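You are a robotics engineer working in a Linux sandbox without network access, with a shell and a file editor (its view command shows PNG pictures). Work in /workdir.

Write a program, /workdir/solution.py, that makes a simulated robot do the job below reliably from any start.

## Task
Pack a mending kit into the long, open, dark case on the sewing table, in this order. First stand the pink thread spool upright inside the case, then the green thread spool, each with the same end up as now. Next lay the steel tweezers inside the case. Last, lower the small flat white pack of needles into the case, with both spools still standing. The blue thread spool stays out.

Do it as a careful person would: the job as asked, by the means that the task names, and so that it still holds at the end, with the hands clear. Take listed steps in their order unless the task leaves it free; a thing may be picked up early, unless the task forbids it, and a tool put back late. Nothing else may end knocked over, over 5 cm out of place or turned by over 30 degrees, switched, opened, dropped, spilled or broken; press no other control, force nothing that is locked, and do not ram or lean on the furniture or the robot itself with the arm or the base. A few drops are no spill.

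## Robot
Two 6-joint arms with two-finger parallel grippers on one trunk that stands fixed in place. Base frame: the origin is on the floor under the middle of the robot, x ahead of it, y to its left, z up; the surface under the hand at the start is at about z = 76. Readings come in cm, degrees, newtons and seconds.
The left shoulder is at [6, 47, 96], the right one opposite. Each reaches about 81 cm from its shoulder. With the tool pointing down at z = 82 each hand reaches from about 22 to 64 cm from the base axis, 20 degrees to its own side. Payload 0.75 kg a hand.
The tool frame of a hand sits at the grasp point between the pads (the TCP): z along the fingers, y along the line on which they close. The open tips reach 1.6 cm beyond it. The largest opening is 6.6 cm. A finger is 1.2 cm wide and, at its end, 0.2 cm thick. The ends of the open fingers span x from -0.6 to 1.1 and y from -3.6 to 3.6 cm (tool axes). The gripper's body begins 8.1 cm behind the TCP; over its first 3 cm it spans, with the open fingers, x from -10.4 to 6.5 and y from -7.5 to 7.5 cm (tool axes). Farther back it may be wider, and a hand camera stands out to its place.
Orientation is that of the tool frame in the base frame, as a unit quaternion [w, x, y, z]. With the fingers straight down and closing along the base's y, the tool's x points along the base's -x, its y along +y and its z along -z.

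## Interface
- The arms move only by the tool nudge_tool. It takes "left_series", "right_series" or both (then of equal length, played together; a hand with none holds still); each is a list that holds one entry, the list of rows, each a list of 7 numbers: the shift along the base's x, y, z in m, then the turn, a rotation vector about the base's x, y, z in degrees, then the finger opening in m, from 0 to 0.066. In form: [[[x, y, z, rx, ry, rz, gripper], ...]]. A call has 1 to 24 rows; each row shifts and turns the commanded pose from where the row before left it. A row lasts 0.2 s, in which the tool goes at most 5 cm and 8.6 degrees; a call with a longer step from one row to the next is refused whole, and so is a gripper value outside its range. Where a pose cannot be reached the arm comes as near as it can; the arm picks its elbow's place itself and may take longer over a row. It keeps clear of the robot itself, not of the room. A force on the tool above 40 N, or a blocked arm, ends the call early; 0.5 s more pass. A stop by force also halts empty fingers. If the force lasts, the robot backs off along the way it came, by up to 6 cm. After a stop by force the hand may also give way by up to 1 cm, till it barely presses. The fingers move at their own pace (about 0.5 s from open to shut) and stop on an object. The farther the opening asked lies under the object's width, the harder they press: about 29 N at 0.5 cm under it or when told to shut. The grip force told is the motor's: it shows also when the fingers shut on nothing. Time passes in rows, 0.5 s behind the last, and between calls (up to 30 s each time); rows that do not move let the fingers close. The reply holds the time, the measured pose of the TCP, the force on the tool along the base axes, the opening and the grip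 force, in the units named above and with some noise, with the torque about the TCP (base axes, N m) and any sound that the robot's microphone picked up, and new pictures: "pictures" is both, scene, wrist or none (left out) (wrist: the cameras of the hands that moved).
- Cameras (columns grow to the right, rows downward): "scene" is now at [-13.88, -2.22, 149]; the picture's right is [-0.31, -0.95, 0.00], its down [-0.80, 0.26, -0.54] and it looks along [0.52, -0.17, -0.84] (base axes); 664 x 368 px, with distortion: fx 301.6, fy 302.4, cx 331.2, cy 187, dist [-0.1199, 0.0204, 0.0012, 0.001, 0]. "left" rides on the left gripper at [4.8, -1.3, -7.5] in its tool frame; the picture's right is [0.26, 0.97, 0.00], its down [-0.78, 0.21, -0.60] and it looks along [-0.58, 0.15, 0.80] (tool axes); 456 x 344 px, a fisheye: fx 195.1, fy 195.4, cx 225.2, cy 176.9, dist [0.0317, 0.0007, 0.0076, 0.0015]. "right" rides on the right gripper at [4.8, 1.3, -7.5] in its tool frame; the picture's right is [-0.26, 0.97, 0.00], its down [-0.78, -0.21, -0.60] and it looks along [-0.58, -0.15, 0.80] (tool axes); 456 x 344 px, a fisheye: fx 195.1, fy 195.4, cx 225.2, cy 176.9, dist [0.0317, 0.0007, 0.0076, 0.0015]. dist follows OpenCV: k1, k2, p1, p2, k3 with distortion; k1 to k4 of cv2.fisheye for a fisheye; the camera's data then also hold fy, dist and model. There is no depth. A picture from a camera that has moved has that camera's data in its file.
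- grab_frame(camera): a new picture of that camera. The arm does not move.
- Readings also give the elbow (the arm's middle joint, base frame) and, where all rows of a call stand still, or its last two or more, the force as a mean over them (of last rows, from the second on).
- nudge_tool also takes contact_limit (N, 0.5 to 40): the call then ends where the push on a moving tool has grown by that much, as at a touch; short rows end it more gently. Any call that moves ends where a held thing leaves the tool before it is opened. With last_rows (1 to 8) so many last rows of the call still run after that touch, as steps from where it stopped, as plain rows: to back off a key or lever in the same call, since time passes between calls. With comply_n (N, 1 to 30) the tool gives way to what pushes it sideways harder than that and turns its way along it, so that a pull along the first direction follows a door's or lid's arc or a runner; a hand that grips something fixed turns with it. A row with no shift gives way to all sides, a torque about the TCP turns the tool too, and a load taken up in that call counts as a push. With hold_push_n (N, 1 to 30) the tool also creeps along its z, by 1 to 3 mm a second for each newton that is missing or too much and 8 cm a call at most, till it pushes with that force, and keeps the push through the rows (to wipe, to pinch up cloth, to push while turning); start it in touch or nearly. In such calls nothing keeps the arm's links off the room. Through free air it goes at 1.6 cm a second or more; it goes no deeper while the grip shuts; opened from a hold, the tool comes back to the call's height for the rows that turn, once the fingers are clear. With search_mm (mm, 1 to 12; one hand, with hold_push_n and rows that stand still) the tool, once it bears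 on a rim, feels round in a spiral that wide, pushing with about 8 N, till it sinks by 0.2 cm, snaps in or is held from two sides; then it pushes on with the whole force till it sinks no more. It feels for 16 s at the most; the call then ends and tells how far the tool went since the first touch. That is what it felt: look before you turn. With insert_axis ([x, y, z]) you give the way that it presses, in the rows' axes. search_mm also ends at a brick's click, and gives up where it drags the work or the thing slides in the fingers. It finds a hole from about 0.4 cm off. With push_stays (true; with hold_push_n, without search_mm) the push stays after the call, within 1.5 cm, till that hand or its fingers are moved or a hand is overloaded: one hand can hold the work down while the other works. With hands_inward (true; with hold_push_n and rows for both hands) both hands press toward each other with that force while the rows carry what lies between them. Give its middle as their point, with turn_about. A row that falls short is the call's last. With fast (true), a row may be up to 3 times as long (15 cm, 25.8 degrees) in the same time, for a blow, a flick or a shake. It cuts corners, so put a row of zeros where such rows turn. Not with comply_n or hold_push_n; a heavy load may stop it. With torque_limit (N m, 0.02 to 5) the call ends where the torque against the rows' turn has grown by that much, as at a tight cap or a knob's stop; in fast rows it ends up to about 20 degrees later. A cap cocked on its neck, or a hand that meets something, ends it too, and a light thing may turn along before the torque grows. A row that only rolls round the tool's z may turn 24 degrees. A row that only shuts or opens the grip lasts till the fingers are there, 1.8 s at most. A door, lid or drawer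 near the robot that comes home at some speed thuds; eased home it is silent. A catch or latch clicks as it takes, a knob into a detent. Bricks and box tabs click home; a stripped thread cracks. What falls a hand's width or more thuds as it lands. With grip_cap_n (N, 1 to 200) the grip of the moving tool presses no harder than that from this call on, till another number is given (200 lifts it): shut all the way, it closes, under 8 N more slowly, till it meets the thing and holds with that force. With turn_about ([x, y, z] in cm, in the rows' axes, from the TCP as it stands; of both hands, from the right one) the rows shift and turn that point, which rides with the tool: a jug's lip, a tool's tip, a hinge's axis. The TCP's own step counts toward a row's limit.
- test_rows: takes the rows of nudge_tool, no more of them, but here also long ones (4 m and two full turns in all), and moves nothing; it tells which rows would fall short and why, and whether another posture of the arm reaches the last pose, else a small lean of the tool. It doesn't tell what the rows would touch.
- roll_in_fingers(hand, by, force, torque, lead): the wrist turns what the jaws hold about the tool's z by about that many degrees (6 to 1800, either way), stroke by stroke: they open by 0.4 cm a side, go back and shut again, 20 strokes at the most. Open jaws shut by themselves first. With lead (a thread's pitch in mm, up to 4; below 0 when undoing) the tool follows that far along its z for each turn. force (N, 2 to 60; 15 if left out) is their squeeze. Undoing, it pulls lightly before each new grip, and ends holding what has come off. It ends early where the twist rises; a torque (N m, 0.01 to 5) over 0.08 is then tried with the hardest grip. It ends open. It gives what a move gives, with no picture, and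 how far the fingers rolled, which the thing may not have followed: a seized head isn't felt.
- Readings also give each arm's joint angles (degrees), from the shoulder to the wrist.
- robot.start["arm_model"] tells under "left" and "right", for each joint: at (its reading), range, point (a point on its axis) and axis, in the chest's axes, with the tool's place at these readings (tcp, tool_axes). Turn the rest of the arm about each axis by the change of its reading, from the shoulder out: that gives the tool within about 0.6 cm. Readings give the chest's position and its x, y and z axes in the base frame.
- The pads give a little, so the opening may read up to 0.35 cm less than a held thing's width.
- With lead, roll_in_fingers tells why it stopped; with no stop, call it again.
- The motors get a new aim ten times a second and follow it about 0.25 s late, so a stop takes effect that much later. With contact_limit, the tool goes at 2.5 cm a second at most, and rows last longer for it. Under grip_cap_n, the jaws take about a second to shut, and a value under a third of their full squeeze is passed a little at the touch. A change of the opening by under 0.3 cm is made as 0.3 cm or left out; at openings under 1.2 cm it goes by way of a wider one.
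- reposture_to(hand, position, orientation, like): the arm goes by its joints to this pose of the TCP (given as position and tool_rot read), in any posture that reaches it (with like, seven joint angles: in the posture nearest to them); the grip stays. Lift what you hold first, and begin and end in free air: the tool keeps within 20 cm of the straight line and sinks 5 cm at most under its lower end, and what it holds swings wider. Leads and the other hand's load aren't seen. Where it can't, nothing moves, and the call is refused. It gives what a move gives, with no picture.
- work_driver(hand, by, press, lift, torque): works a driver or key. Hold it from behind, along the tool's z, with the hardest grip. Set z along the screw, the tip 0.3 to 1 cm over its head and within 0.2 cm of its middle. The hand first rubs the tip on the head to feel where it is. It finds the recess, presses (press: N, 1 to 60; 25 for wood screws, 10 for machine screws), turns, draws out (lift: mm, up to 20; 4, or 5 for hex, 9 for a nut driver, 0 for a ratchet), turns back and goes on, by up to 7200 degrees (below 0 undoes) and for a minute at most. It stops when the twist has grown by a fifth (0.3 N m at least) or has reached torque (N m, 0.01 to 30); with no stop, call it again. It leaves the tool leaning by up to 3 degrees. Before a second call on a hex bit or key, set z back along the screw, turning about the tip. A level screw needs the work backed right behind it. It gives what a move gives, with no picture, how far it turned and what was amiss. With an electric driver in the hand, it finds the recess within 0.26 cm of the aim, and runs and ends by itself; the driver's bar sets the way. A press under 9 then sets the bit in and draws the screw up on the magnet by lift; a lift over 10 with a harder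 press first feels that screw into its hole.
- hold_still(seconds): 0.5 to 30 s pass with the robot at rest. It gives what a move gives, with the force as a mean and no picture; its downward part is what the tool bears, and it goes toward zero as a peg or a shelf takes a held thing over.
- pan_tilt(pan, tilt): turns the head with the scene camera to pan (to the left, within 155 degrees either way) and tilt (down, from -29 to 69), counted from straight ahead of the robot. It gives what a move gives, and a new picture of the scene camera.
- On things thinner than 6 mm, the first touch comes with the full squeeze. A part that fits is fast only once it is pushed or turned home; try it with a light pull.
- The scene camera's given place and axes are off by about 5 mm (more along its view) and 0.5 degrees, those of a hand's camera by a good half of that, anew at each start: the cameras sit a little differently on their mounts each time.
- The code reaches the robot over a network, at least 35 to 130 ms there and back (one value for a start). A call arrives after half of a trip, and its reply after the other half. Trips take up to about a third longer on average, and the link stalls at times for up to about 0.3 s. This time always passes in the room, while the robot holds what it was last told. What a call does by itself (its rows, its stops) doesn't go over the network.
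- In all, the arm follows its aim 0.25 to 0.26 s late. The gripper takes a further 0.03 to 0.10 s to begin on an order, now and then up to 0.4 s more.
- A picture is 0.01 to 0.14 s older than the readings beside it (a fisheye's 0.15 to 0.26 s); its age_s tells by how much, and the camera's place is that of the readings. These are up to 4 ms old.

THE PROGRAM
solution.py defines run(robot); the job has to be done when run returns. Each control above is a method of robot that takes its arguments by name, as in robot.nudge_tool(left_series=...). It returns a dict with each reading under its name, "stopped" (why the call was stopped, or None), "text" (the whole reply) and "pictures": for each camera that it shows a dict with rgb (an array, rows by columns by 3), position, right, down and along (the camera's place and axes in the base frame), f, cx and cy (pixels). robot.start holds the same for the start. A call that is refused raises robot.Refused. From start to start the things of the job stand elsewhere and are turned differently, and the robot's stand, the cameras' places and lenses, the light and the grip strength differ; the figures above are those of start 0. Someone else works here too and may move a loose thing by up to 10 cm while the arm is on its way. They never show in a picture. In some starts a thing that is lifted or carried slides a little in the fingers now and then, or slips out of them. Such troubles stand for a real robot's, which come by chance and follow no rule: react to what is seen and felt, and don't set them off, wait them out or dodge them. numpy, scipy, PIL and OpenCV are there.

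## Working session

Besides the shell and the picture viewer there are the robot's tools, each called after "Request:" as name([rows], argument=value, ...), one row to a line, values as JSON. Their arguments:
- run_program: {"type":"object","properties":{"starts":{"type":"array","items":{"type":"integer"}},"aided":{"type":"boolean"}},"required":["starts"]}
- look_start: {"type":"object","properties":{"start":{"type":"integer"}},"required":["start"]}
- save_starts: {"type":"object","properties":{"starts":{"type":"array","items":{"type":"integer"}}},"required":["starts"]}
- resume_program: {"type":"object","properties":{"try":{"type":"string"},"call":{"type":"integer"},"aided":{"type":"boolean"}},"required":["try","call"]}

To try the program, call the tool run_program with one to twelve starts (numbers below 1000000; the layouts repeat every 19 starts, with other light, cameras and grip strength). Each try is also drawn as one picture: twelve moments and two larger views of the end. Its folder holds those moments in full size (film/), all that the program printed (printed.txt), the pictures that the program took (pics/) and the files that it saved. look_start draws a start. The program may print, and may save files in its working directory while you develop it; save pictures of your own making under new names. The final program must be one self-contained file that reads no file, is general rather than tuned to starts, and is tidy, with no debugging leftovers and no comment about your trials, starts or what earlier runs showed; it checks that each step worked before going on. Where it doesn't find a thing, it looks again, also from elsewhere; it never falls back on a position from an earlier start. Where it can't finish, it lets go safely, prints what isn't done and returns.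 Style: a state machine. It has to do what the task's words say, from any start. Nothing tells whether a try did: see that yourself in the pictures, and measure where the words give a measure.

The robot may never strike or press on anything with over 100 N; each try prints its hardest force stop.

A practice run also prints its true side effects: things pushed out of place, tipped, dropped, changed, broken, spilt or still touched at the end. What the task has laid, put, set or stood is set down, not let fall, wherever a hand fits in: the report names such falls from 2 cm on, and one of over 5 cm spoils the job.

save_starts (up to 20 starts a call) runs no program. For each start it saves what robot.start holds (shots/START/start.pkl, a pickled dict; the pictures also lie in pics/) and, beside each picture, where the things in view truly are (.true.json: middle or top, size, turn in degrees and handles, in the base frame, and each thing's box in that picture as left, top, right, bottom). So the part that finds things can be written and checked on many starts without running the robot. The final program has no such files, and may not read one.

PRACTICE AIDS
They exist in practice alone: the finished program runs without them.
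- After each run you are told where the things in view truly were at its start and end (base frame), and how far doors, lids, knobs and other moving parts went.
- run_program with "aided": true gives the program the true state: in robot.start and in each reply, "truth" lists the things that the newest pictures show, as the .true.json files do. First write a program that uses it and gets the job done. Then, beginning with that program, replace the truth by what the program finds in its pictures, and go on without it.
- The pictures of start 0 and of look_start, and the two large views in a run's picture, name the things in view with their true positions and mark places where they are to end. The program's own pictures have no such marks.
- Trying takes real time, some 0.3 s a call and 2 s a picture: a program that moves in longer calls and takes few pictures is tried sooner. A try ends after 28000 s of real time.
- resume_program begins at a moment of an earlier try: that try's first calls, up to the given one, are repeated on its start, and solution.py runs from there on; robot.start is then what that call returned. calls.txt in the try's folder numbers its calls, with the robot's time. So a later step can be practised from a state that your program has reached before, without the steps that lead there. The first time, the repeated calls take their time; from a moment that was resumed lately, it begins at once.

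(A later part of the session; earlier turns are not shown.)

```bash
cd /workdir && cat src/p1_geom.py src/p2_plan.py
```

```text
"""Pack the mending kit: pink spool, green spool, tweezers, needle pack into the dark case.

Units are cm and degrees, in the base frame. The parts, in order: models and kinematics, planning,
seeing, moving an arm, and the state machine that does the job.
"""
from collections import namedtuple

import cv2
import numpy as np
from scipy.spatial.transform import Rotation

# ------------------------------------------------------------------------------------------ models

HANDS = ('left', 'right')
ORDER = ('pink', 'green', 'tweezers', 'pack')
SPOOLS = ('pink', 'green', 'blue')
TITLE = {'pink': 'pink spool', 'green': 'green spool', 'blue': 'blue spool', 'tweezers': 'tweezers',
         'pack': 'needle pack', 'case': 'case', 'machine': 'sewing machine'}

# Length, width and height. The fingers close across the width.
SIZE = {'case': (31.0, 10.5, 8.6), 'tweezers': (12.0, 0.9, 0.8), 'pack': (5.5, 3.0, 0.8),
        **dict.fromkeys(SPOOLS, (2.8, 2.8, 4.3))}
TABLE, WALL = 76.0, 0.4
FLOOR, RIM = TABLE + WALL, TABLE + SIZE['case'][2]
INSIDE = np.array(SIZE['case'][:2]) / 2 - WALL

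# The machine and its fittings as (x0, x1, y0, y1, z0, z1). Their frame has its origin under the
# handwheel, x toward the back of the table and y toward the needle.
MACHINE = (
    (-9.3, 9.3, 2.8, 51, 76, 76.8),                                         # bed
    (-5.5, 6.6, 4.2, 19, 76, 88), (-5.3, 6.6, 4.2, 49, 87, 99.3),           # pillar, arm
    (-5.3, 5.5, 38, 49, 76, 106), (-3, 5, 19, 38, 99, 103),                 # head, bobbin winder
    (-4.4, 4.6, 2.2, 4.5, 88, 98.3), (-9.3, -5, 8, 24.5, 86.5, 92),         # belt cover, lever
    (0.5, 7.5, 5, 17.5, 99.3, 103), (5.5, 8, 6, 16.5, 103, 106.8),          # keys, display
    (12.3, 20.5, -9.3, -1.3, 76, 81.6), (14.5, 18.5, -7.3, -3.3, 81, 84),   # switch box, knob
    (1, 12.5, -0.2, 3, 76, 78.5), (5, 7.2, 2.2, 4.5, 76, 100),              # rod, cable
    (24.5, 32.5, -30, -8.8, 76, 99), (27.5, 29.5, -20.3, -18.3, 76, 135),   # thread stand
    (23.5, 33, -48.5, -38, 76, 88), (27, 33, -46, -40, 76, 135))            # socket
WHEEL = ((-4, 4, -0.9, 2.2, 89.5, 97.5), (-3.5, 3.5, -1.75, 0, 90, 97))
FREE_TOP = (-21.5, 17, -54.3, 55)       # the part of the table where loose things can be
DECK = (-40, 16.8, -63, 63, 60, 83.3)

SHOULDER = {'left': np.array([6., 47, 96]), 'right': np.array([6., -47, 96])}
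LINKS = np.array([[0, 0, 0], [5.955, 0, 30], [30, 0, 0], [0, 0, 0], [0, 0, 0], [20, 0, 0]])
JOINT_AXES = (2, 1, 1, 0, 1, 0)
JOINT_MIN = np.array([-150, -95, -55, -165, -100, -168])
JOINT_MAX = np.array([150, 66, 80, 165, 121, 168])
FLANGE = np.array([[0., 0, 1], [0, 1, 0], [-1, 0, 0]])
UP = np.array([0., 0, 1])
FULL_OPEN = 6.6
# In the tool frame: roughly where a hand's camera is, and a line of its sight that passes the fingers.
LENS, SIGHT = np.array([4.8, 0, -7.5]), np.array([-0.68, 0, 0.73])


def turn(axis, degrees):
    """Rotation matrices about base axis 0, 1 or 2."""
    angle = np.radians(degrees)
    a, b = (axis + 1) % 3, (axis + 2) % 3
    matrix = np.zeros(np.shape(angle) + (3, 3))
    matrix[..., axis, axis] = 1
    matrix[..., a, a] = matrix[..., b, b] = np.cos(angle)
    matrix[..., b, a] = np.sin(angle)
    matrix[..., a, b] = -np.sin(angle)
    return matrix


def spin(vector):
    """The matrix of a rotation vector."""
    return cv2.Rodrigues(np.radians(vector))[0]


def spin_of(matrix):
    return Rotation.from_matrix(matrix).as_rotvec(degrees=True)


def apply(matrices, vectors):
    return np.einsum('...ij,...j->...i', matrices, vectors)


def unit(vectors):
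    return vectors / np.maximum(np.linalg.norm(vectors, axis=-1, keepdims=True), 1e-9)


def wrap(degrees, period=360):
    return (degrees + period / 2) % period - period / 2


def grid(*axes):
    return np.stack(np.meshgrid(*axes, indexing='ij'), -1).reshape(-1, len(axes)).astype(float)


def from_frame(frame, points):
    """Points of a level frame (x, y, yaw) in the base frame; heights stay as they are."""
    return np.asarray(points, float) @ turn(2, frame[2]).T + [frame[0], frame[1], 0]


def to_frame(frame, points):
    return (np.asarray(points, float) - [frame[0], frame[1], 0]) @ turn(2, frame[2])


def tool_axes(yaw, tilt):
    """The tool with its closing line level and its fingers leaning toward the yaw by the tilt."""
    return turn(2, yaw) @ turn(1, 180 - np.asarray(tilt, float))


def chain(hand, joints):
    """For each joint the end of its link, and the axes of that link."""
    point, axes, ends, frames = SHOULDER[hand], np.eye(3), [], []
    for k, axis in enumerate(JOINT_AXES):
        axes = axes @ turn(axis, joints[..., k])
        point = point + axes @ LINKS[k]
        ends.append(point)
        frames.append(axes)
    return ends, frames


def forward(hand, joints):
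    ends, frames = chain(hand, joints)
    return ends[-1], frames[-1] @ FLANGE


def inverse(hand, position, axes, like=None):
    """Joint angles with the elbow up, and the wrist nearest to like, or else least rolled.

    A pose out of reach gives a straight elbow, which lies beyond the limits.
    """
    upper, fore = np.linalg.norm(LINKS[1]), LINKS[2, 0]
    crank = np.arctan2(LINKS[1, 0], LINKS[1, 2])
    x, y, z = np.moveaxis(position - LINKS[5, 0] * axes[..., 2] - SHOULDER[hand], -1, 0)
    span = np.sqrt(x * x + y * y + z * z)
    lift = np.arccos(np.clip((upper ** 2 + span ** 2 - fore ** 2) / (2 * upper * span), -1, 1))
    bend = np.arccos(np.clip((upper ** 2 + fore ** 2 - span ** 2) / (2 * upper * fore), -1, 1))
    waist, shoulder, elbow = np.degrees(
        [np.arctan2(y, x), np.arctan2(np.hypot(x, y), z) - lift - crank, np.pi / 2 - bend + crank])
    m = np.swapaxes(turn(2, waist) @ turn(1, shoulder + elbow), -1, -2) @ axes @ FLANGE.T
    roll, bend, twist = np.degrees([np.arctan2(m[..., 1, 0], -m[..., 2, 0]), np.arccos(np.clip(m[..., 0, 0], -1, 1)),
                                    np.arctan2(m[..., 0, 1], m[..., 0, 2])])
    near_roll, near_twist = (0, 0) if like is None else (like[..., 3], like[..., 5])
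    flip = np.abs(wrap(roll - near_roll)) > (100 if like is None else 90)
    return np.stack([waist, shoulder, elbow, near_roll + wrap(roll + 180 * flip - near_roll),
                     np.where(flip, -bend, bend), near_twist + wrap(twist + 180 * flip - near_twist)], -1)


def within_limits(joints):
    """True where all joints are in range and the wrist is not nearly straight."""
    return np.all((joints >= JOINT_MIN) & (joints <= JOINT_MAX), axis=-1) & (np.abs(joints[..., 4]) > 14)


def finger_points(opening):
    """Points on both fingers, in the tool frame."""
    points = []
    for z in (1.6, 0.7, -0.3, -1.4, -2.5, -3.6, -4.7, -5.8, -6.9):
        low, high = (-0.1 - 0.41 * (1.6 - z), 0.86 + 0.31 * (1.6 - z)) if z > -5.5 else (-2.1, 2.1)
        thick = np.interp(z, (-5.5, -3, 1.6), (2.85, 2.25, 0.2))
        points += [(x, side * (opening / 2 + y), z) for side in (1, -1)
                   for x, y in ((low, 0), (high, 0), (low, thick), (high, thick), ((low + high) / 2, thick))]
    return np.array(points)


def body_spheres(hand):
    """The gripper behind its fingers as spheres (x, y, z, radius), in the tool frame."""
    lens = -1.3 if hand == 'left' else 1.3
    return np.vstack([
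        grid((-2, 2), np.linspace(-7.5, 7.5, 11), [-7.4], [0]), grid((-2, 2), (-7.5, 7.5), [-9.8], [0]),
        grid((2.8, 4.6, 6.4), (lens - 1.2, lens + 1.2), (-7.3, -9.1), [0]),
        grid([-1.2], [0], [-11], [3.2]), grid((-5.5, -7.5, -9.6), (-0.8, 0.8), [-12.2], [2]),
        grid([0], [0], (-14, -17, -20), [3.4])])


def solid(frame, extent, grow=0., radius=0.):
    """A box as (x, y, z, yaw, half sizes, radius), from its extent in a level frame.

    A positive radius rounds its upright edges, a negative one those along its y.
    """
    low, high = np.array(extent[::2], float), np.array(extent[1::2], float)
    return np.r_[from_frame(frame, (low + high) / 2), frame[2], (high - low) / 2 + grow, radius]


def thing_solid(name, pose, base, grow=0.):
    length, width, height = SIZE[name]
    extent = (-length / 2, length / 2, -width / 2, width / 2, base, base + height)
    return solid(pose, extent, grow, width / 2 if name in SPOOLS else 0.)


def case_walls(pose, thick=1.8):
    """The walls, thickened outward so that none can slip between two points of the gripper."""
    a, b = INSIDE
    return [solid(pose, extent + (TABLE, RIM)) for extent in (
        (a, a + thick, -b, b), (-a - thick, -a, -b, b),
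        (-a - thick, a + thick, b, b + thick), (-a - thick, a + thick, -b - thick, -b))]


def fixed_solids(machine, grow=0.):
    wheel = [solid(machine, extent, grow, extent[0] - grow) for extent in WHEEL]
    return [solid(machine, extent, grow) for extent in MACHINE] + wheel + [solid((0, 0, 0), DECK)]


def distance(box, x, y, z):
    """Signed distance from points to one solid."""
    cx, cy, cz, yaw, hx, hy, hz, radius = box.astype(x.dtype)
    cos, sin = np.cos(np.radians(yaw)), np.sin(np.radians(yaw))
    x, y = x - cx, y - cy
    a, b, rise = np.abs(x * cos + y * sin) - hx, np.abs(y * cos - x * sin) - hy, np.abs(z - cz) - hz
    if radius < 0:
        b, rise, radius = rise, b, -radius
    return corner_distance(corner_distance(a + radius, b + radius) - radius, rise)


def corner_distance(a, b):
    return np.sqrt(np.maximum(a, 0) ** 2 + np.maximum(b, 0) ** 2) + np.minimum(np.maximum(a, b), 0)


def clearance(points, solids, radii=0., far=4.):
    """For each set of spheres (N, P, 3) its least distance to the solids, up to far."""
    least = np.full(len(points), far)
    if len(points):
        x, y, z = np.moveaxis(points, -1, 0).astype(np.float32, order='C')
        middle = points.mean(1)
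        bound = (np.linalg.norm(points - middle[:, None], axis=-1) + radii).max(1)
        for box in solids:
            near = np.flatnonzero(distance(box, *middle.T) - bound < least)
            if len(near):
                gaps = distance(box, x[near], y[near], z[near]) - np.float32(radii)
                least[near] = np.minimum(least[near], gaps.min(1))
    return least


def blocked(eye, points, solids):
    """True where a solid lies between the eye and a point (3, ...)."""
    hidden = np.zeros(points.shape[1:], bool)
    for box in solids:
        axes = turn(2, box[3])
        start, half = (eye - box[:3]) @ axes, box[4:7]
        rays = axes.T @ (points.reshape(3, -1) - eye[:, None]) + 1e-9
        near, far = (-half - start)[:, None] / rays, (half - start)[:, None] / rays
        enter, leave = np.minimum(near, far).max(0), np.maximum(near, far).min(0)
        hidden |= ((enter < leave) & (enter < 1) & (enter > 0)).reshape(hidden.shape)
    return hidden


def arm_gaps(hand, joints, opening, solids, load=None):
    """Clearance of the fingers with their load, of the gripper's body and of the arm's links."""
    ends, frames = chain(hand, joints)
    to_base = np.swapaxes(frames[-1] @ FLANGE, -1, -2)
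    fingers = finger_points(opening) @ to_base + ends[-1][:, None]
    if load is not None:
        fingers = np.concatenate([fingers, load @ to_base + ends[-1][:, None]], 1)
    spheres = body_spheres(hand)
    body = spheres[:, :3] @ to_base + ends[-1][:, None]
    share = np.linspace(0, 1, 10)[:, None]
    links = ends[1][:, None] * (1 - share) + ends[2][:, None] * share
    above_table = (body[..., 2] - spheres[:, 3]).min(1) - TABLE - 0.5
    return np.stack([clearance(fingers, solids),
                     np.minimum(clearance(body, solids, spheres[:, 3]), above_table),
                     clearance(links, solids, 3.5)], -1)


def thing_points(name):
    """Points round the foot and the top of a thing, from the middle of its foot."""
    length, width, height = SIZE[name]
    if name in SPOOLS:
        ring = turn(2, np.arange(0, 360, 45)) @ [width / 2, 0, 0]
        return np.vstack([ring, ring + height * UP])
    along = np.linspace(-length / 2, length / 2, round(length / 1.5) + 1)
    return grid(along, (-width / 2, width / 2), [0])


# ---------------------------------------------------------------------------------------- planning

# A hold is a way to have a thing in the hand at its support: the place under the thing's middle, its yaw,
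# the tilt of the grip, and the pitch and roll of the thing itself (it may touch with one edge only).
# Then comes the way out: its first leg leans from straight up toward the tool's own axis, and its second
# leg has a slope along the base's x and y.
X, Y, Z, YAW, TILT, PITCH, ROLL, LEAN, OUT_X, OUT_Y = range(10)
TILTS = np.arange(-55., 66, 5)
HOVER = 10.5
EASY_SPAN = 57.5
MIN_GAP, GOOD_GAP = 0.3, 1.3
REGRASP_COST, UNFIT = 12., 100.


def first_leg(name):
    """How far back the fingertips are clear of the thing."""
    return 3.3 if name in SPOOLS else 1.7


def pick_opening(name):
    return SIZE[name][1] + 1.9


def release_opening(name):
    return SIZE[name][1] + (1.2 if name in SPOOLS else 0.8)


def foot_in_tool(name, tilt):
    """Where the middle of a thing's foot lies in the tool frame, when it is gripped at that tilt."""
    up = tool_axes(0, tilt)[..., 2, :]
    if name in SPOOLS:
        return np.array([0.4, 0, 0.6]) - 2.9 * up
    return np.array([0.4, 0, 1.6]) - (0.1 + 0.5 * np.abs(up[..., :1])) * up


def load_points(name, tilt, foot=None):
    """A gripped thing's points in the tool frame."""
    foot = foot_in_tool(name, tilt) if foot is None else foot
    return thing_points(name) @ tool_axes(0, tilt) + foot[..., None, :]


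def rise(name, holds):
    """How high the middle of a thing stays when its lowest edge, or a fingertip, is down."""
    slopes = np.abs(np.sin(np.radians(holds[..., [PITCH, ROLL]])))
    return slopes @ [SIZE[name][0] / 2, release_opening(name) / 2]


def hold_pose(name, hand, holds, back=0., foot=None):
    """The tool's position and axes at a hold, or so far back on the way out of it."""
    axes = turn(2, holds[..., YAW]) @ turn(0, holds[..., ROLL]) @ tool_axes(0, holds[..., TILT] + holds[..., PITCH])
    foot = foot_in_tool(name, holds[..., TILT]) if foot is None else foot
    position = holds[..., :3] + rise(name, holds)[..., None] * UP - apply(axes, foot)
    if back == 0:
        return position, axes
    lean = holds[..., LEAN, None]
    way = min(back, first_leg(name)) * unit((1 - lean) * UP - lean * axes[..., 2]) \
        + max(back - first_leg(name), 0) * unit(holds[..., [OUT_X, OUT_Y, X]] * [1, 1, 0] + UP)
    # Where the way out would stretch the arm further, the tool leans toward the shoulder instead.
    wrist = position - LINKS[5, 0] * axes[..., 2] - SHOULDER[hand]
    excess = np.linalg.norm(wrist + way, axis=-1) - np.maximum(np.linalg.norm(wrist, axis=-1), EASY_SPAN)
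    sway = unit(np.cross(axes[..., 2], wrist + way)) * np.clip(excess, 0, 3)[..., None] / 18
    return position + way, Rotation.from_rotvec(sway).as_matrix() @ axes if sway.size else axes


def gap_cost(gaps):
    return 5 * np.maximum(GOOD_GAP - gaps, 0) ** 2 + (gaps < MIN_GAP) * UNFIT * (1 + MIN_GAP - gaps)


def hold_costs(name, hand, holds, opening, solids, foot=None):
    """How awkward each hold is with its way out: UNFIT or more if it collides, infinite if hopeless."""
    down = inverse(hand, *hold_pose(name, hand, holds, 0, foot))
    joints = np.stack([down] + [inverse(hand, *hold_pose(name, hand, holds, back, foot), down)
                                for back in np.linspace(first_leg(name), HOVER, 4)])
    smooth = np.abs(np.diff(joints, axis=0)).max((0, 2)) < 30
    alive = np.flatnonzero(within_limits(joints).all(0) & smooth)
    gaps = np.full((len(holds), 3), 4.)
    for k, step in enumerate(joints):
        load = load_points(name, holds[alive, TILT], foot) if k or np.any(holds[:, Z] > TABLE) else None
        gaps[alive] = np.minimum(gaps[alive], arm_gaps(hand, step[alive], opening, solids, load))
        alive = alive[gaps[alive].min(1) > -1.2]
    stretch = -joints[..., 2].min(0)
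    posture = (np.maximum(stretch - 36, 0) / 14) ** 2 + (np.maximum(stretch - 46, 0) / 4) ** 2 \
        + (np.maximum(35 - np.abs(joints[..., 4]).min(0), 0) / 14) ** 2 + 2 * (down[:, 4] < 0) \
        + (down[:, 3] / 90) ** 2 + (down[:, 5] / 200) ** 2 + (holds[:, TILT] / (40 if name in SPOOLS else 30)) ** 2
    detour = 0.2 * holds[:, LEAN] + 0.5 * np.hypot(holds[:, OUT_X], holds[:, OUT_Y])
    fall = rise(name, holds) + np.maximum(holds[:, Z] - FLOOR, 0)
    roughness = (6 if name in SPOOLS else 2) * fall + 3 * fall ** 2 + 2 * np.maximum(holds[:, Z] - FLOOR, 0) \
        + np.where(fall > 3.2, np.inf, 15 * (fall > 1.6))
    costs = np.full(len(holds), np.inf)
    costs[alive] = (posture + detour + roughness + gap_cost(gaps).sum(1))[alive]
    return costs


def evolve(judge, seeds, steps, cell, rounds, rng, keep=130):
    """Improve holds by random steps, keeping the best of each cell. Returns those that fit, and their costs."""
    def thin(pool):
        pool = pool[np.argsort(pool[:, -1])]
        pool = pool[np.sort(np.unique(np.round(pool[:, :-1] / cell), axis=0, return_index=True)[1])]
        return pool[np.argsort(pool[:, -1] - rng.exponential(2, len(pool)))[:keep]]

    def judged(holds):
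        holds[:, YAW] %= 360
        holds[:, LEAN] = np.clip(holds[:, LEAN], 0, 1.3)
        rows = np.column_stack(judge(holds))
        return rows[np.isfinite(rows[:, -1])]

    pool = thin(judged(seeds))
    for spread in np.geomspace(1, 0.2, rounds):
        if len(pool):
            parents = pool[(len(pool) * rng.random(400) ** 1.5).astype(int), :-1]
            shifts = rng.normal(size=parents.shape) * steps * spread * (rng.random(parents.shape) < 0.7)
            pool = thin(np.vstack([pool, judged(parents + shifts)]))
    pool = pool[pool[:, -1] < UNFIT]
    return pool[:, :-1], pool[:, -1]


def snap(values, choices):
    """For each value the index of the nearest choice."""
    return np.abs(values[:, None] - choices).argmin(1)


def table_holds(name, hand, spot, solids, rng, tilts=TILTS, foot=None, rounds=8):
    """For a thing at (x, y, z, yaw): the cheapest hold at each tilt, as {tilt: (cost, hold)}."""
    def judge(holds):
        holds[:, TILT] = tilts[snap(holds[:, TILT], tilts)]
        return holds, hold_costs(name, hand, holds, pick_opening(name), solids, foot)

    is_spool = name in SPOOLS
    yaws = np.arange(0, 360, 15) if is_spool else spot[3] + np.array([0, 180])
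    seeds = grid(*spot[:3, None], yaws, tilts, [0], [0], [0, 1], [0], [0])
    if not rounds or judge(seeds)[1].min() < 1:
        rounds = 0
    else:
        detours = seeds[rng.integers(len(seeds), size=1500)]
        detours[:, OUT_X:] = rng.normal(0, 1.2, (1500, 2))
        seeds = np.vstack([seeds, detours])
    steps = np.array([0, 0, 0, 10 * is_spool, 6, 0, 4 * is_spool, 0.4, 0.8, 0.8])
    cell = np.array([np.inf] * 3 + [45, 5] + [np.inf] * 5)
    holds, costs = evolve(judge, seeds, steps, cell, rounds, rng)
    return {holds[k, TILT]: (costs[k], holds[k]) for k in np.argsort(-costs)}


def case_holds(name, hand, case, solids, grip_costs, rng, foot=None):
    """A varied choice of holds that set a thing down in the case, with their costs."""
    tilts, base_costs = np.array(list(grip_costs)), np.array(list(grip_costs.values()))

    def judge(holds):
        holds[:, Z] = np.maximum(holds[:, Z], FLOOR)
        holds[:, TILT] = tilts[snap(holds[:, TILT], tilts)]
        footprint = thing_points(name) @ np.swapaxes(turn(2, holds[:, YAW]), -1, -2) + holds[:, None, :3]
        holds = holds[np.all(np.abs(to_frame(case, footprint)[..., :2]) < INSIDE - 0.5, axis=(1, 2))]
        holds = holds[within_limits(inverse(hand, *hold_pose(name, hand, holds, 0, foot)))][:600]
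        costs = hold_costs(name, hand, holds, release_opening(name), solids, foot)
        return holds, costs + base_costs[snap(holds[:, TILT], tilts)]

    slant = {'tweezers': (0.7, 8, 2), 'pack': (0.7, 10, 9)}.get(name, (0, 0, 0))
    steps = np.array([1.5, 1.5, slant[0], 14, 7, *slant[1:], 0, 0, 0])
    count = 15000
    seeds = rng.normal(size=(count, 10)) * steps * [0, 0, 1, 0, 3, 1, 1, 0, 0, 0]
    places = rng.uniform(-1, 1, (count, 3)) * [INSIDE[0], INSIDE[1] * (1 if name in SPOOLS else 0.6), 0]
    seeds[:, :3] += from_frame(case, places) + FLOOR * UP
    seeds[:, YAW] = rng.uniform(0, 360, count)
    cell = np.array([1.4, 1.4, 1.5, 60] + [np.inf] * 6)
    return evolve(judge, seeds, steps, cell, 5 if name in SPOOLS else 9, rng)


def polish(name, hand, hold, steps, opening, solids, rng, foot=None):
    """The hold, changed by a few steps where that gives it more room. None if it does not fit."""
    changes = rng.normal(size=(400, len(hold))) * np.linspace(0, 1.5, 400)[:, None] * (steps > 0)
    holds = hold + changes * steps
    holds[:, Z] = np.maximum(holds[:, Z], min(hold[Z], FLOOR))
    costs = hold_costs(name, hand, holds, opening, solids, foot) + 0.4 * np.linalg.norm(changes, axis=1)
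    return holds[costs.argmin()] if costs.min() < UNFIT else None


def crowding(first, first_holds, second, second_holds):
    """The cost of setting the second thing down at each hold, with the first lying at each of its own."""
    position, axes = hold_pose(second, None, second_holds)
    fingers = finger_points(release_opening(second))
    fingers = fingers[fingers[:, 2] > (-5 if first in SPOOLS else -1)] @ np.swapaxes(axes, -1, -2)
    resting = thing_points(second) @ np.swapaxes(turn(2, second_holds[:, YAW]), -1, -2)
    points = np.concatenate([fingers + position[:, None], resting + second_holds[:, None, :3]], 1)
    return gap_cost(np.array([
        clearance(points, [thing_solid(first, hold[[X, Y, YAW]], FLOOR, 0.15)], far=GOOD_GAP)
        for hold in first_holds]))


def choose_place(choices, rng):
    """Of {name: (holds, costs)}, in the order of packing: which hold of the first leaves the best room."""
    names = [name for name in choices if len(choices[name][1])]
    tables = {(a, b): crowding(a, choices[a][0], b, choices[b][0])
              for k, a in enumerate(names) for b in names[k + 1:]}
    picked = {name: rng.integers(len(choices[name][1]), size=800) for name in names}
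    for name in names[::-1] * 4:
        costs = np.tile(choices[name][1], (800, 1))
        for (a, b), table in tables.items():
            if name in (a, b):
                costs += table[picked[a]] if name == b else table.T[picked[b]]
        picked[name] = costs.argmin(1)
    totals = sum(choices[name][1][picked[name]] for name in names) \
        + sum(table[picked[a], picked[b]] for (a, b), table in tables.items())
    global DBG; DBG=totals.min()
    return picked[names[0]][np.argmin(totals)]


def table_spots(name, machine, solids, near):
    """Free places (x, y, z, yaw) on the table, the nearest first."""
    x0, _, y0, _ = FREE_TOP
    points = from_frame(machine, grid(np.arange(x0 + 5, 10, 4), np.arange(y0 + 8, 12, 4), [TABLE + 1]))
    points = points[clearance(points[:, None], solids, far=20) > SIZE[name][0] / 2 + 2.5]
    points = points[np.argsort(np.linalg.norm(points[:, :2] - near[:2], axis=1))]
    yaws = [0] if name in SPOOLS else range(0, 180, 30)
    return [np.array([x, y, TABLE, yaw]) for x, y, _ in points for yaw in yaws]


def plan_regrasp(name, grips, wanted, spots, solids, rng, foot=None):
    """Which of the grips {(hand, tilt): cost} to use, and the hold at which to put the thing down again,
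    so that it can be taken with the wanted grip."""
    best, tried = (np.inf, None, None), 0
    for spot in spots:
        again = table_holds(name, wanted[0], spot, solids, rng, np.array([wanted[1]]), rounds=0)
        for hand in {hand for hand, _ in grips if again}:
            tilts = np.array([tilt for other, tilt in grips if other == hand])
            for tilt, (cost, hold) in table_holds(name, hand, spot, solids, rng, tilts, foot, 0).items():
                cost += grips[hand, tilt] + again[wanted[1]][0] + 0.05 * tried
                best = min(best, (cost, (hand, tilt), hold), key=lambda entry: entry[0])
        tried += np.isfinite(best[0])
        if tried > (10 if name in SPOOLS else 30):
            break
    return best[1:]


def vantage(hand, start, point, opening, solids, screens, load, shun, rng):
    """A posture from which the hand's camera sees a point, away from the camera places to shun; or None."""
    axes, reach = tool_axes(rng.uniform(0, 360, 2000), rng.uniform(-45, 25, 2000)), rng.uniform(22, 38, 2000)
    eyes = point - reach[:, None] * (axes @ SIGHT)
    joints = inverse(hand, eyes - axes @ LENS, axes)
    costs = reach / 12 + 4 * (point[2] - eyes[:, 2]) / reach + np.abs(joints - start) @ [2, 1, 1, 1, 1, 0.5] / 150
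    for eye in shun:
        costs += 3 * (np.linalg.norm(eyes[:, :2] - eye[:2], axis=1) < 8)
    fit = within_limits(joints) & (joints[:, 4] > 0) & (joints[:, 2] > -40) & ~blocked(point, eyes.T, screens)
    fit[fit] = route_margins(hand, joints[fit], opening, solids, load).min(1) > 2.5
    return joints[fit][costs[fit].argmin()] if fit.any() else None


def route_margins(hand, joints, opening, solids, load):
    """The arm's clearances, and how far the fingers and their load are above the case's rim."""
    carried = finger_points(opening) if load is None else np.vstack([finger_points(opening), load])
    position, axes = forward(hand, joints)
    lowest = position[:, 2] + (axes[:, 2] @ carried.T).min(1)
    return np.c_[arm_gaps(hand, joints, opening, solids, load), lowest - RIM]


def joint_line(start, goal, step=2.):
    count = int(np.abs((goal - start) * [1, 1, 1, 0.5, 0.5, 0.4]).max() / step) + 1
    return np.linspace(start, goal, count + 1)[1:]


def plan_route(hand, start, goal, opening, solids, load, rng):
    """The corners of a free way through the joints from start to goal, or None.

    Away from its ends the way keeps well clear of the solids, and above the height of the case's rim.
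    """
    def margins(joints):
        return forward(hand, joints)[0], route_margins(hand, joints, opening, solids, load)

    def raised(joints, amount):
        return np.clip(joints + amount * np.array([0, -1, 0.4, 0, 0.6, 0]), JOINT_MIN, JOINT_MAX)

    routes = [(start, goal)] + [(start, raised((start + goal) / 2, amount), goal) for amount in (5, 10, 20)]
    routes += [(start, raised(start, amount), raised(goal, amount), goal) for amount in (6, 12, 20, 30, 45)]
    for spread in np.linspace(4, 30, 400):
        corners = [raised(end + rng.normal(0, spread, 6) * [0.6, 0.6, 1, 0.4, 0.6, 0.6], spread * rng.random())
                   for end in (start, goal)]
        routes.append((start, *corners, goal))
    ends, end_margins = margins(np.array([start, goal]))
    for route in routes:
        places, found = margins(np.vstack([joint_line(a, b) for a, b in zip(route, route[1:])]))
        away = np.linalg.norm(places[:, None] - ends, axis=-1)
        if np.all(found >= np.minimum(2.2, (end_margins - 0.4 + 0.15 * away[..., None]).min(1))):
            return route
    return None
```

```bash
cd /workdir && sed -n 1,360p src/p3_see.py
```

```text
# ------------------------------------------------------------------------------------------ seeing

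# A tint is a set of weights on the logarithms of red, green and blue. Across the edge of a thing it
# falls by 1 or more, whatever the exposure and the colour cast.
LIGHT, WARM, GREEN, BLUE = np.array([[1 / 3, 1 / 3, 1 / 3], [1, -0.5, -0.5], [-0.5, 1, -0.5], [-0.5, -0.5, 1]])
WHITE, WOOD = LIGHT / 0.25 + WARM / 0.3, (WARM - BLUE) / 0.6

# An outline is a list of strokes. Each has a point on an edge, the edge's direction, a point to either side,
# a tint, and the normals of two faces: the edge shows where just one of them is turned to the camera.
POINT, ALONG, INNER, OUTER, TINT, FACE_A, FACE_B = range(7)


def strokes(points, along, outward, tint, depths, faces=(UP, -UP)):
    points, outward = np.asarray(points, float), unit(np.asarray(outward, float))
    return np.stack(np.broadcast_arrays(points, along, points - depths[0] * outward, points + depths[1] * outward,
                                        tint, *faces), -2)


def paired(half, signs):
    """The strokes, each followed by its mirror image."""
    mirrored = half * signs
    mirrored[:, TINT] = half[:, TINT]
    return np.stack([half, mirrored], 1).reshape(-1, 7, 3)


def arc(centre, radius, angles, tint, depths):
    outward = turn(2, angles) @ [1, 0, 0]
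    return strokes(centre + radius * outward, np.cross(UP, outward), outward, tint, depths)


def spool_outline(top, thread):
    """The top flange and the sides of the thread, for a camera toward the spool's x."""
    heights = np.array([0.8, 1.5, 2.2, 2.9])
    past_top = np.c_[heights - 4.3, 0 * heights, 0 * heights + 1.4]
    flange = paired(arc(4.3 * UP, 1.4, np.arange(0, 180, 22.5), top, (0.4, 0.45)), [-1, -1, 1])
    flange[:, FACE_A], flange[:, FACE_B] = (-0.3, 0, 1), 0
    sides = strokes(grid([0], [1.25], heights), UP, [0, 1, 0], thread, (0.5, 0.55), (UP, past_top))
    return np.vstack([flange, paired(sides, [1, -1, 1])])


def tweezers_outline():
    x, tint = np.linspace(-5.4, 4.6, 11), WARM / 0.05
    half = np.interp(x, (1.8, 3.5, 6), (0.45, 0.33, 0.03))
    sides = strokes(np.c_[x, half, 0 * x + 0.55], np.c_[0 * x + 1, np.gradient(half, x), 0 * x], [0, 1, 0], tint,
                    (np.minimum(half, 0.19)[:, None], 0.28))
    butt = strokes(grid([-6], (0.05, 0.15, 0.25), [0.45]), [0, 1, 0], [-1, 0, 0], tint, (0.35, 0.4))
    tip = strokes(grid((5.6, 5.8), [0], [0.6]), [0, 1, 0], [1, 0, 0], tint, (0.8, 0.5))
    return paired(np.vstack([sides, butt, tip]), [1, -1, 1])


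def pack_outline():
    length, width, height = SIZE['pack']
    return paired(np.vstack([
        strokes(grid(np.linspace(-2.3, 2.3, 6), [width / 2], [height]), [1, 0, 0], [0, 1, 0], WHITE, (0.22, 0.45)),
        strokes(grid([length / 2], np.linspace(-1.1, 1.1, 4), [height]), [0, 1, 0], [1, 0, 0], WHITE, (0.22, 0.45))]),
        [-1, -1, 1])


def case_outline():
    (length, width, height), tint, depths = SIZE['case'], -LIGHT / 0.7, (1., 1.)
    x, y, _ = np.eye(3)
    parts = []
    for level, face in ((height, UP), (0, -UP)):
        parts += [strokes(grid(np.linspace(-14, 14, 17), [width / 2], [level]), x, y, tint, depths, (face, y)),
                  strokes(grid([length / 2], np.linspace(-3.9, 3.9, 7), [level]), y, x, tint, depths, (face, x))]
    return paired(np.vstack(parts), [-1, -1, 1])


KNOB = np.array([16.5, -5.3, 82.4])


def machine_outline():
    """The red knob, the three keys, and the red label on the pillar."""
    around, depths, label = np.arange(0, 360, 45), (0.6, 0.6), WARM / 0.4
    keys = [arc(np.array([2.6, y, 102.7]), 1.15, around, tint, depths)
            for y, tint in ((7.5, LIGHT / 0.5), (11.4, WOOD), (15.2, GREEN / 0.2))]
    return np.vstack(keys + [
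        arc(KNOB, 1.6, np.linspace(50, 310, 10), WARM / 0.5, depths),
        strokes(grid([-5.4], (7.2, 9.2, 11.2), [79.3]), [0, 1, 0], UP, label, depths),
        strokes(grid([-5.4], (7.2, 9.2, 11.2), [77.0]), [0, 1, 0], -UP, label, depths),
        strokes(grid([-5.4], [6.2], (77.7, 78.6)), UP, [0, -1, 0], label, depths)])


def finger_outline(opening):
    """Three edges of each finger, in the tool frame."""
    parts = []
    for start, end, shares, outward in (
            ((0.86, 0.03, 1.6), (-0.105, 0.03, 1.6), np.linspace(0.25, 0.75, 3), (0, -1, 1)),
            ((-0.105, 0.03, 1.6), (-1.59, 0.03, -5.5), np.linspace(0.05, 0.6, 7), (-1, -1, 0)),
            ((0.86, 0.21, 1.6), (1.81, 2.13, -3), np.linspace(0.05, 0.7, 7), (1, 1, 1))):
        along = np.subtract(end, start)
        points = start + shares[:, None] * along + [0, opening / 2, 0]
        parts.append(strokes(points, unit(along), outward, -LIGHT / 0.8, (0.2, 0.2)))
    return paired(np.vstack(parts), [1, -1, 1])


OUTLINES = {'machine': machine_outline(), 'case': case_outline(), 'tweezers': tweezers_outline(),
            'pack': pack_outline(), 'pink': spool_outline(WHITE, (WARM - GREEN) / 0.45),
            'green': spool_outline(WOOD, GREEN / 0.25), 'blue': spool_outline(WOOD, BLUE / 0.3)}
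# The steps of a search along a thing, across it and in yaw.
STRIDES = {'machine': (0.6, 0.6, 3), 'case': (1.3, 1.3, 6), 'tweezers': (1.2, 0.35, 4), 'pack': (0.45, 0.45, 12),
           **dict.fromkeys(SPOOLS, (0.4, 0.4, 180))}


def frame_of(position, axes):
    """Homogeneous matrices."""
    frames = np.zeros(np.broadcast_shapes(np.shape(position)[:-1], np.shape(axes)[:-2]) + (4, 4))
    frames[..., :3, :3], frames[..., :3, 3], frames[..., 3, 3] = axes, position, 1
    return frames


def camera_frame(picture):
    axes = Rotation.from_matrix(np.column_stack([picture[key] for key in ('right', 'down', 'along')]))
    return frame_of(np.array(picture['position'], float), axes.as_matrix())


def error_frame(errors):
    """The frames of small errors: three shifts, then a rotation vector."""
    return frame_of(errors[..., :3], Rotation.from_rotvec(errors[..., 3:], degrees=True).as_matrix())


def placed(frames, points):
    """The points (K, 3) of each frame (N, 4, 4), as (3, N, K)."""
    rows = np.swapaxes(frames[:, :3], 0, 1).reshape(-1, 4).astype(np.float32)
    return (rows @ np.c_[points, np.ones(len(points))].T.astype(np.float32)).reshape(3, len(frames), -1)


def discount(name, share):
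    """What a match counts if only this share of the outline is in view. Many a streak looks like half the tweezers."""
    demand = 0.85 if name == 'tweezers' else 0.4
    return share / (demand + (1 - demand) * share)


def climb(score, starts, steps, rng, rounds=5):
    """Improve the best of the starts by shrinking random steps. Returns the best of all, and its score."""
    pool, scores = starts, score(starts)
    for spread in np.geomspace(1, 0.2, rounds):
        best = np.argsort(-scores)[:24]
        children = np.repeat(pool[best], 12, 0)
        children += spread * rng.normal(size=(len(children), len(steps))) @ steps
        pool, scores = np.vstack([pool[best], children]), np.r_[scores[best], score(children)]
    return pool[np.argmax(scores)], scores.max()


class View:
    """One picture. Things are given to it as frames in the camera's axes."""

    def __init__(self, picture, arm=None):
        self.lens, self.hand = picture, arm and arm.hand
        self.mount = arm.mount if arm else camera_frame(picture)
        self.whole = np.log(cv2.GaussianBlur(picture['rgb'].astype(np.float32), (0, 0), 0.8) + 12)
        self.range = 160
        if arm:
            self.joints, self.opening, self.range = arm.joints, arm.opening, 55
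            rows, columns = np.indices(self.whole.shape[:2])
            self.whole[(np.hypot(columns - picture['cx'], rows - picture['cy']) > 218) | (rows > 312)] = np.nan
        self.clear = self.whole

    def cover(self, tool, hulls):
        """Leave out what lies behind these convex sets of points on the tool."""
        mask = np.zeros(self.whole.shape[:2], np.uint8)
        for points in hulls:
            pixels = self.project(placed(tool[None], points))[0]
            cv2.fillConvexPoly(mask, cv2.convexHull(pixels.round().astype(np.int32)), 1)
        self.clear = np.where(cv2.dilate(mask, np.ones((7, 7), np.uint8))[..., None], np.float32('nan'), self.whole)

    def project(self, points):
        x, y, z = points
        k = [float(value) for value in self.lens['dist']]
        if self.lens['model'] == 'fisheye':
            radius = np.sqrt(x * x + y * y) + 1e-6
            angle = np.minimum(np.arctan2(radius, z), 1.6)
            square = angle * angle
            scale = angle * (1 + square * (k[0] + square * (k[1] + square * (k[2] + square * k[3])))) / radius
            x, y = x * scale, y * scale
        else:
            z = np.maximum(z, 0.5 * np.sqrt(x * x + y * y) + 1e-6)
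            a, b = x / z, y / z
            square = a * a + b * b
            scale = 1 + square * (k[0] + square * (k[1] + square * k[4])) + 2 * k[2] * b + 2 * k[3] * a
            x, y = a * scale + k[3] * square, b * scale + k[2] * square
        return np.stack([x * self.lens['f'] + self.lens['cx'], y * self.lens['fy'] + self.lens['cy']], -1)

    def colours(self, pixels, on_tool=False):
        return cv2.remap(self.whole if on_tool else self.clear, pixels.astype(np.float32, copy=False), None,
                         cv2.INTER_LINEAR, borderValue=(np.nan,) * 3)

    def showing(self, outline, frames):
        """Which strokes are edges for this camera."""
        eyes = -np.einsum('nji,nj->ni', frames[:, :3, :3], frames[:, :3, 3]).astype(np.float32)
        a, b = (eyes @ outline[:, face].T.astype(np.float32) > np.sum(outline[:, face] * outline[:, POINT], 1)
                for face in (FACE_A, FACE_B))
        return a != b

    def steps(self, outline, frames, on_tool=False):
        """The step in colour across each stroke, in each frame; nan where it is out of the picture."""
        blur = max(1, np.linalg.norm(frames[:, :3, 3], axis=1).mean() / self.lens['f'] / 0.17)
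        outside = outline[:, POINT] + blur * (outline[:, OUTER] - outline[:, POINT])
        inner, outer = (self.colours(self.project(placed(frames, points)), on_tool) for points in (outline[:, INNER], outside))
        return inner - outer

    def edges(self, outline, frame, reach, on_tool=False):
        """For the strokes that have an edge within reach pixels: their points, its pixel and its normal."""
        pixels, ahead, outer = (self.project(placed(frame[None], points))[0] for points in (
            outline[:, POINT], outline[:, POINT] + 0.05 * outline[:, ALONG], outline[:, OUTER]))
        normals = unit(ahead - pixels)[:, ::-1] * [1, -1]
        normals *= np.sign(np.sum(normals * (outer - pixels), 1, keepdims=True))
        offsets = np.arange(-reach - 2, reach + 2.1, 0.5)
        colours = np.exp(self.colours(pixels[:, None] + offsets[:, None] * normals[:, None], on_tool))
        level = np.fmax.reduce(colours, 1, keepdims=True) + np.fmin.reduce(colours, 1, keepdims=True)
        profiles = apply(2 * colours / level, outline[:, TINT])
        falls, offsets = np.nan_to_num(profiles[:, :-6] - profiles[:, 6:], nan=-9), offsets[3:-3]
        before, peak, after = falls[:, :-2], falls[:, 1:-1], falls[:, 2:]
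        merit = np.minimum(peak, 1.2) * np.exp(-0.5 * (offsets[1:-1] / reach) ** 2)
        merit *= (peak >= before) & (peak > after) & (peak > 0.3) & (np.minimum(before, after) > -9)
        found = np.flatnonzero(merit.max(1) > 0)
        best = merit[found].argmax(1)
        before, peak, after = (values[found, best] for values in (before, peak, after))
        shifts = offsets[best + 1] + 0.25 * (before - after) / (before - 2 * peak + after)
        return outline[found, POINT], pixels[found] + shifts[:, None] * normals[found], normals[found]


# The unknowns, with how far each may be off at first. An arm has an offset on each joint, a slack that changes
# as it travels, and an error in its camera's mount. A thing has x, y and yaw, or in the fingers the x and z of its
# foot and the tilt of the grip.
SLACK = np.array([0.15, 0.15, 0.15, 0.4, 0.4, 0.4])
SPREADS = {'scene': (0.5, 0.5, 0.8, 0.6, 0.6, 0.6), **dict.fromkeys(OUTLINES, (5, 5, 20)),
           **{(hand, part): spread for hand in HANDS for part, spread in (
               ('joints', (0.8, 0.8, 0.8, 2.5, 2.2, 3.5)), ('slack', SLACK), ('mount', (0.25,) * 3 + (0.3,) * 3))}}
SLOTS = {key: slice(end - len(spread), end)
         for (key, spread), end in zip(SPREADS.items(), np.cumsum([len(spread) for spread in SPREADS.values()]))}
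REFUTED, CONFIRMED, DISCOVERED = 0.4, 0.5, 0.6
FEW_EDGES = 19


class World:
    """Where things, tools and cameras truly are: one Kalman filter, fed with the edges in the pictures."""

    def __init__(self, rng):
        self.rng = rng
        self.cov = np.diag(np.concatenate(list(SPREADS.values())) ** 2)
        self.mean = np.zeros(len(self.cov))
        self.known = set()
        self.missed = set()     # what the last picture should have shown, and did not
        self.glimpse = None     # from where the tweezers were seen, if they were seen from there only
        self.held = self.holder = None
        self.heading = 0        # 180 if the held thing points against the hold's yaw
        self.travelled = dict.fromkeys(HANDS, 0.)
        self.finger_edges = dict.fromkeys(HANDS, FEW_EDGES)

    # What is known

    def pose(self, name):
        return self.mean[SLOTS[name]].copy()

    def inside(self, poses):
        """Whether each place is within the case."""
        if 'case' not in self.known:
            return np.zeros(np.shape(poses)[:-1], bool)
        return np.all(np.abs(to_frame(self.pose('case'), poses)[..., :2]) < INSIDE, axis=-1)

    def in_case(self, name):
        return name in self.known and name not in ('case', self.held) and self.inside(self.pose(name))

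    def spot(self, name):
        x, y, yaw = self.pose(name)
        return np.array([x, y, FLOOR if self.in_case(name) else TABLE, yaw])

    def foot(self, name):
        return np.insert(self.pose(name)[:2], 1, 0) if name == self.held else None

    def held_tilt(self):
        return self.pose(self.held)[2]

    def carried(self):
        """Where the held thing is now: x, y and z of its foot, and its yaw."""
        tool = self.tools(self.holder.hand, self.holder.joints, self.mean[None])[0]
        frame = tool @ self.frames(self.held, self.pose(self.held)[None])[0]
        return np.r_[frame[:3, 3], np.degrees(np.arctan2(-frame[0, 1], frame[1, 1]))]

    def load(self):
        return load_points(self.held, self.held_tilt(), self.foot(self.held)) if self.held else None

    def loose(self, without=()):
        return [name for name in SIZE if name in self.known and name not in ('case', self.held, *without)]

    def solids(self, without=(), open_case=False):
        found = fixed_solids(self.pose('machine'), 0.3)
        found += [thing_solid(name, self.pose(name), self.spot(name)[2], 0.12) for name in self.loose(without)]
        if 'case' in self.known and 'case' not in without:
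            found += case_walls(self.pose('case')) if open_case else [thing_solid('case', self.pose('case'), TABLE, 0.1)]
        return found

    def screens(self, name):
        """The solids that can hide a thing."""
        if name in ('machine', 'fingers', self.held):
            return []
        found = fixed_solids(self.pose('machine'))
        found += [thing_solid(other, self.pose(other), self.spot(other)[2])
                  for other in self.loose([name]) if other in SPOOLS]
        if self.held:
            *place, base = self.carried()[[0, 1, 3, 2]]
            found.append(thing_solid(self.held, place, base, 0.15))
        return found + (case_walls(self.pose('case'), WALL) if name != 'case' and 'case' in self.known else [])

    def offsets(self, hand):
        """By how much the joints truly lie beyond their readings."""
        return self.mean[SLOTS[hand, 'joints']]

    def joints_for(self, hand, position, axes, like):
        """The true joint angles that give the tool this pose."""
        frame = frame_of(position, axes) @ np.linalg.inv(error_frame(self.mean[SLOTS[hand, 'slack']]))
        return inverse(hand, frame[:3, 3], frame[:3, :3], like)

    def unsure(self, arm):
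        """Whether it is still little known how the tool is truly turned."""
        tools = self.tools(arm.hand, arm.joints, self.rng.multivariate_normal(self.mean, self.cov, 200))
        return tools[:, :3, :3].std(0).max() > np.radians(1.3)

    # Frames, for many states at once

    def tools(self, hand, joints, states):
        frames = frame_of(*forward(hand, joints + states[:, SLOTS[hand, 'joints']]))
        return frames @ error_frame(states[:, SLOTS[hand, 'slack']])

    def cameras(self, view, states, on_tool=False):
        mounts = view.mount @ error_frame(states[:, SLOTS[(view.hand, 'mount') if view.hand else 'scene']])
        return mounts if on_tool or not view.hand else self.tools(view.hand, view.joints, states) @ mounts

    def frames(self, name, poses):
        """The frames of a thing at these poses: in the base frame, or if it is held in the tool frame."""
        if name == self.held:
            axes = np.swapaxes(tool_axes(0, poses[:, 2]), 1, 2) @ turn(2, self.heading)
            return frame_of(np.insert(poses[:, :2], 1, 0, axis=1), axes)
        heights = {'machine': 0., 'case': TABLE}.get(name, TABLE + WALL * self.inside(poses))
        return frame_of(np.c_[poses[:, :2], heights + 0 * poses[:, 0]], turn(2, poses[:, 2] * (name not in SPOOLS)))

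    def relative(self, view, name, states, poses=None):
        """The frames of a thing, or of the fingers, in the camera's axes."""
        to_camera = np.linalg.inv(self.cameras(view, states, name in ('fingers', self.held)))
        if name == 'fingers':
            return to_camera
        return to_camera @ self.frames(name, states[:, SLOTS[name]] if poses is None else poses)

    @staticmethod
    def facing(name, frames):
        """Frames that turn a spool's outline toward the camera."""
        if name not in SPOOLS:
            return np.eye(4)[None]
        x, y, _ = -np.einsum('nji,nj->in', frames[:, :3, :3], frames[:, :3, 3])
        return frame_of(np.zeros(3), turn(2, np.degrees(np.arctan2(y, x))))

    # Matching outlines

    def match(self, view, name, states, poses=None, screens=()):
        """For each state or pose: how well each stroke matches, from -1 to 1 or nan if it is hidden;
        which strokes are edges; and the tints that they are matched by."""
        outline = finger_outline(view.opening) if name == 'fingers' else OUTLINES[name]
        frames = self.relative(view, name, states, poses)
```

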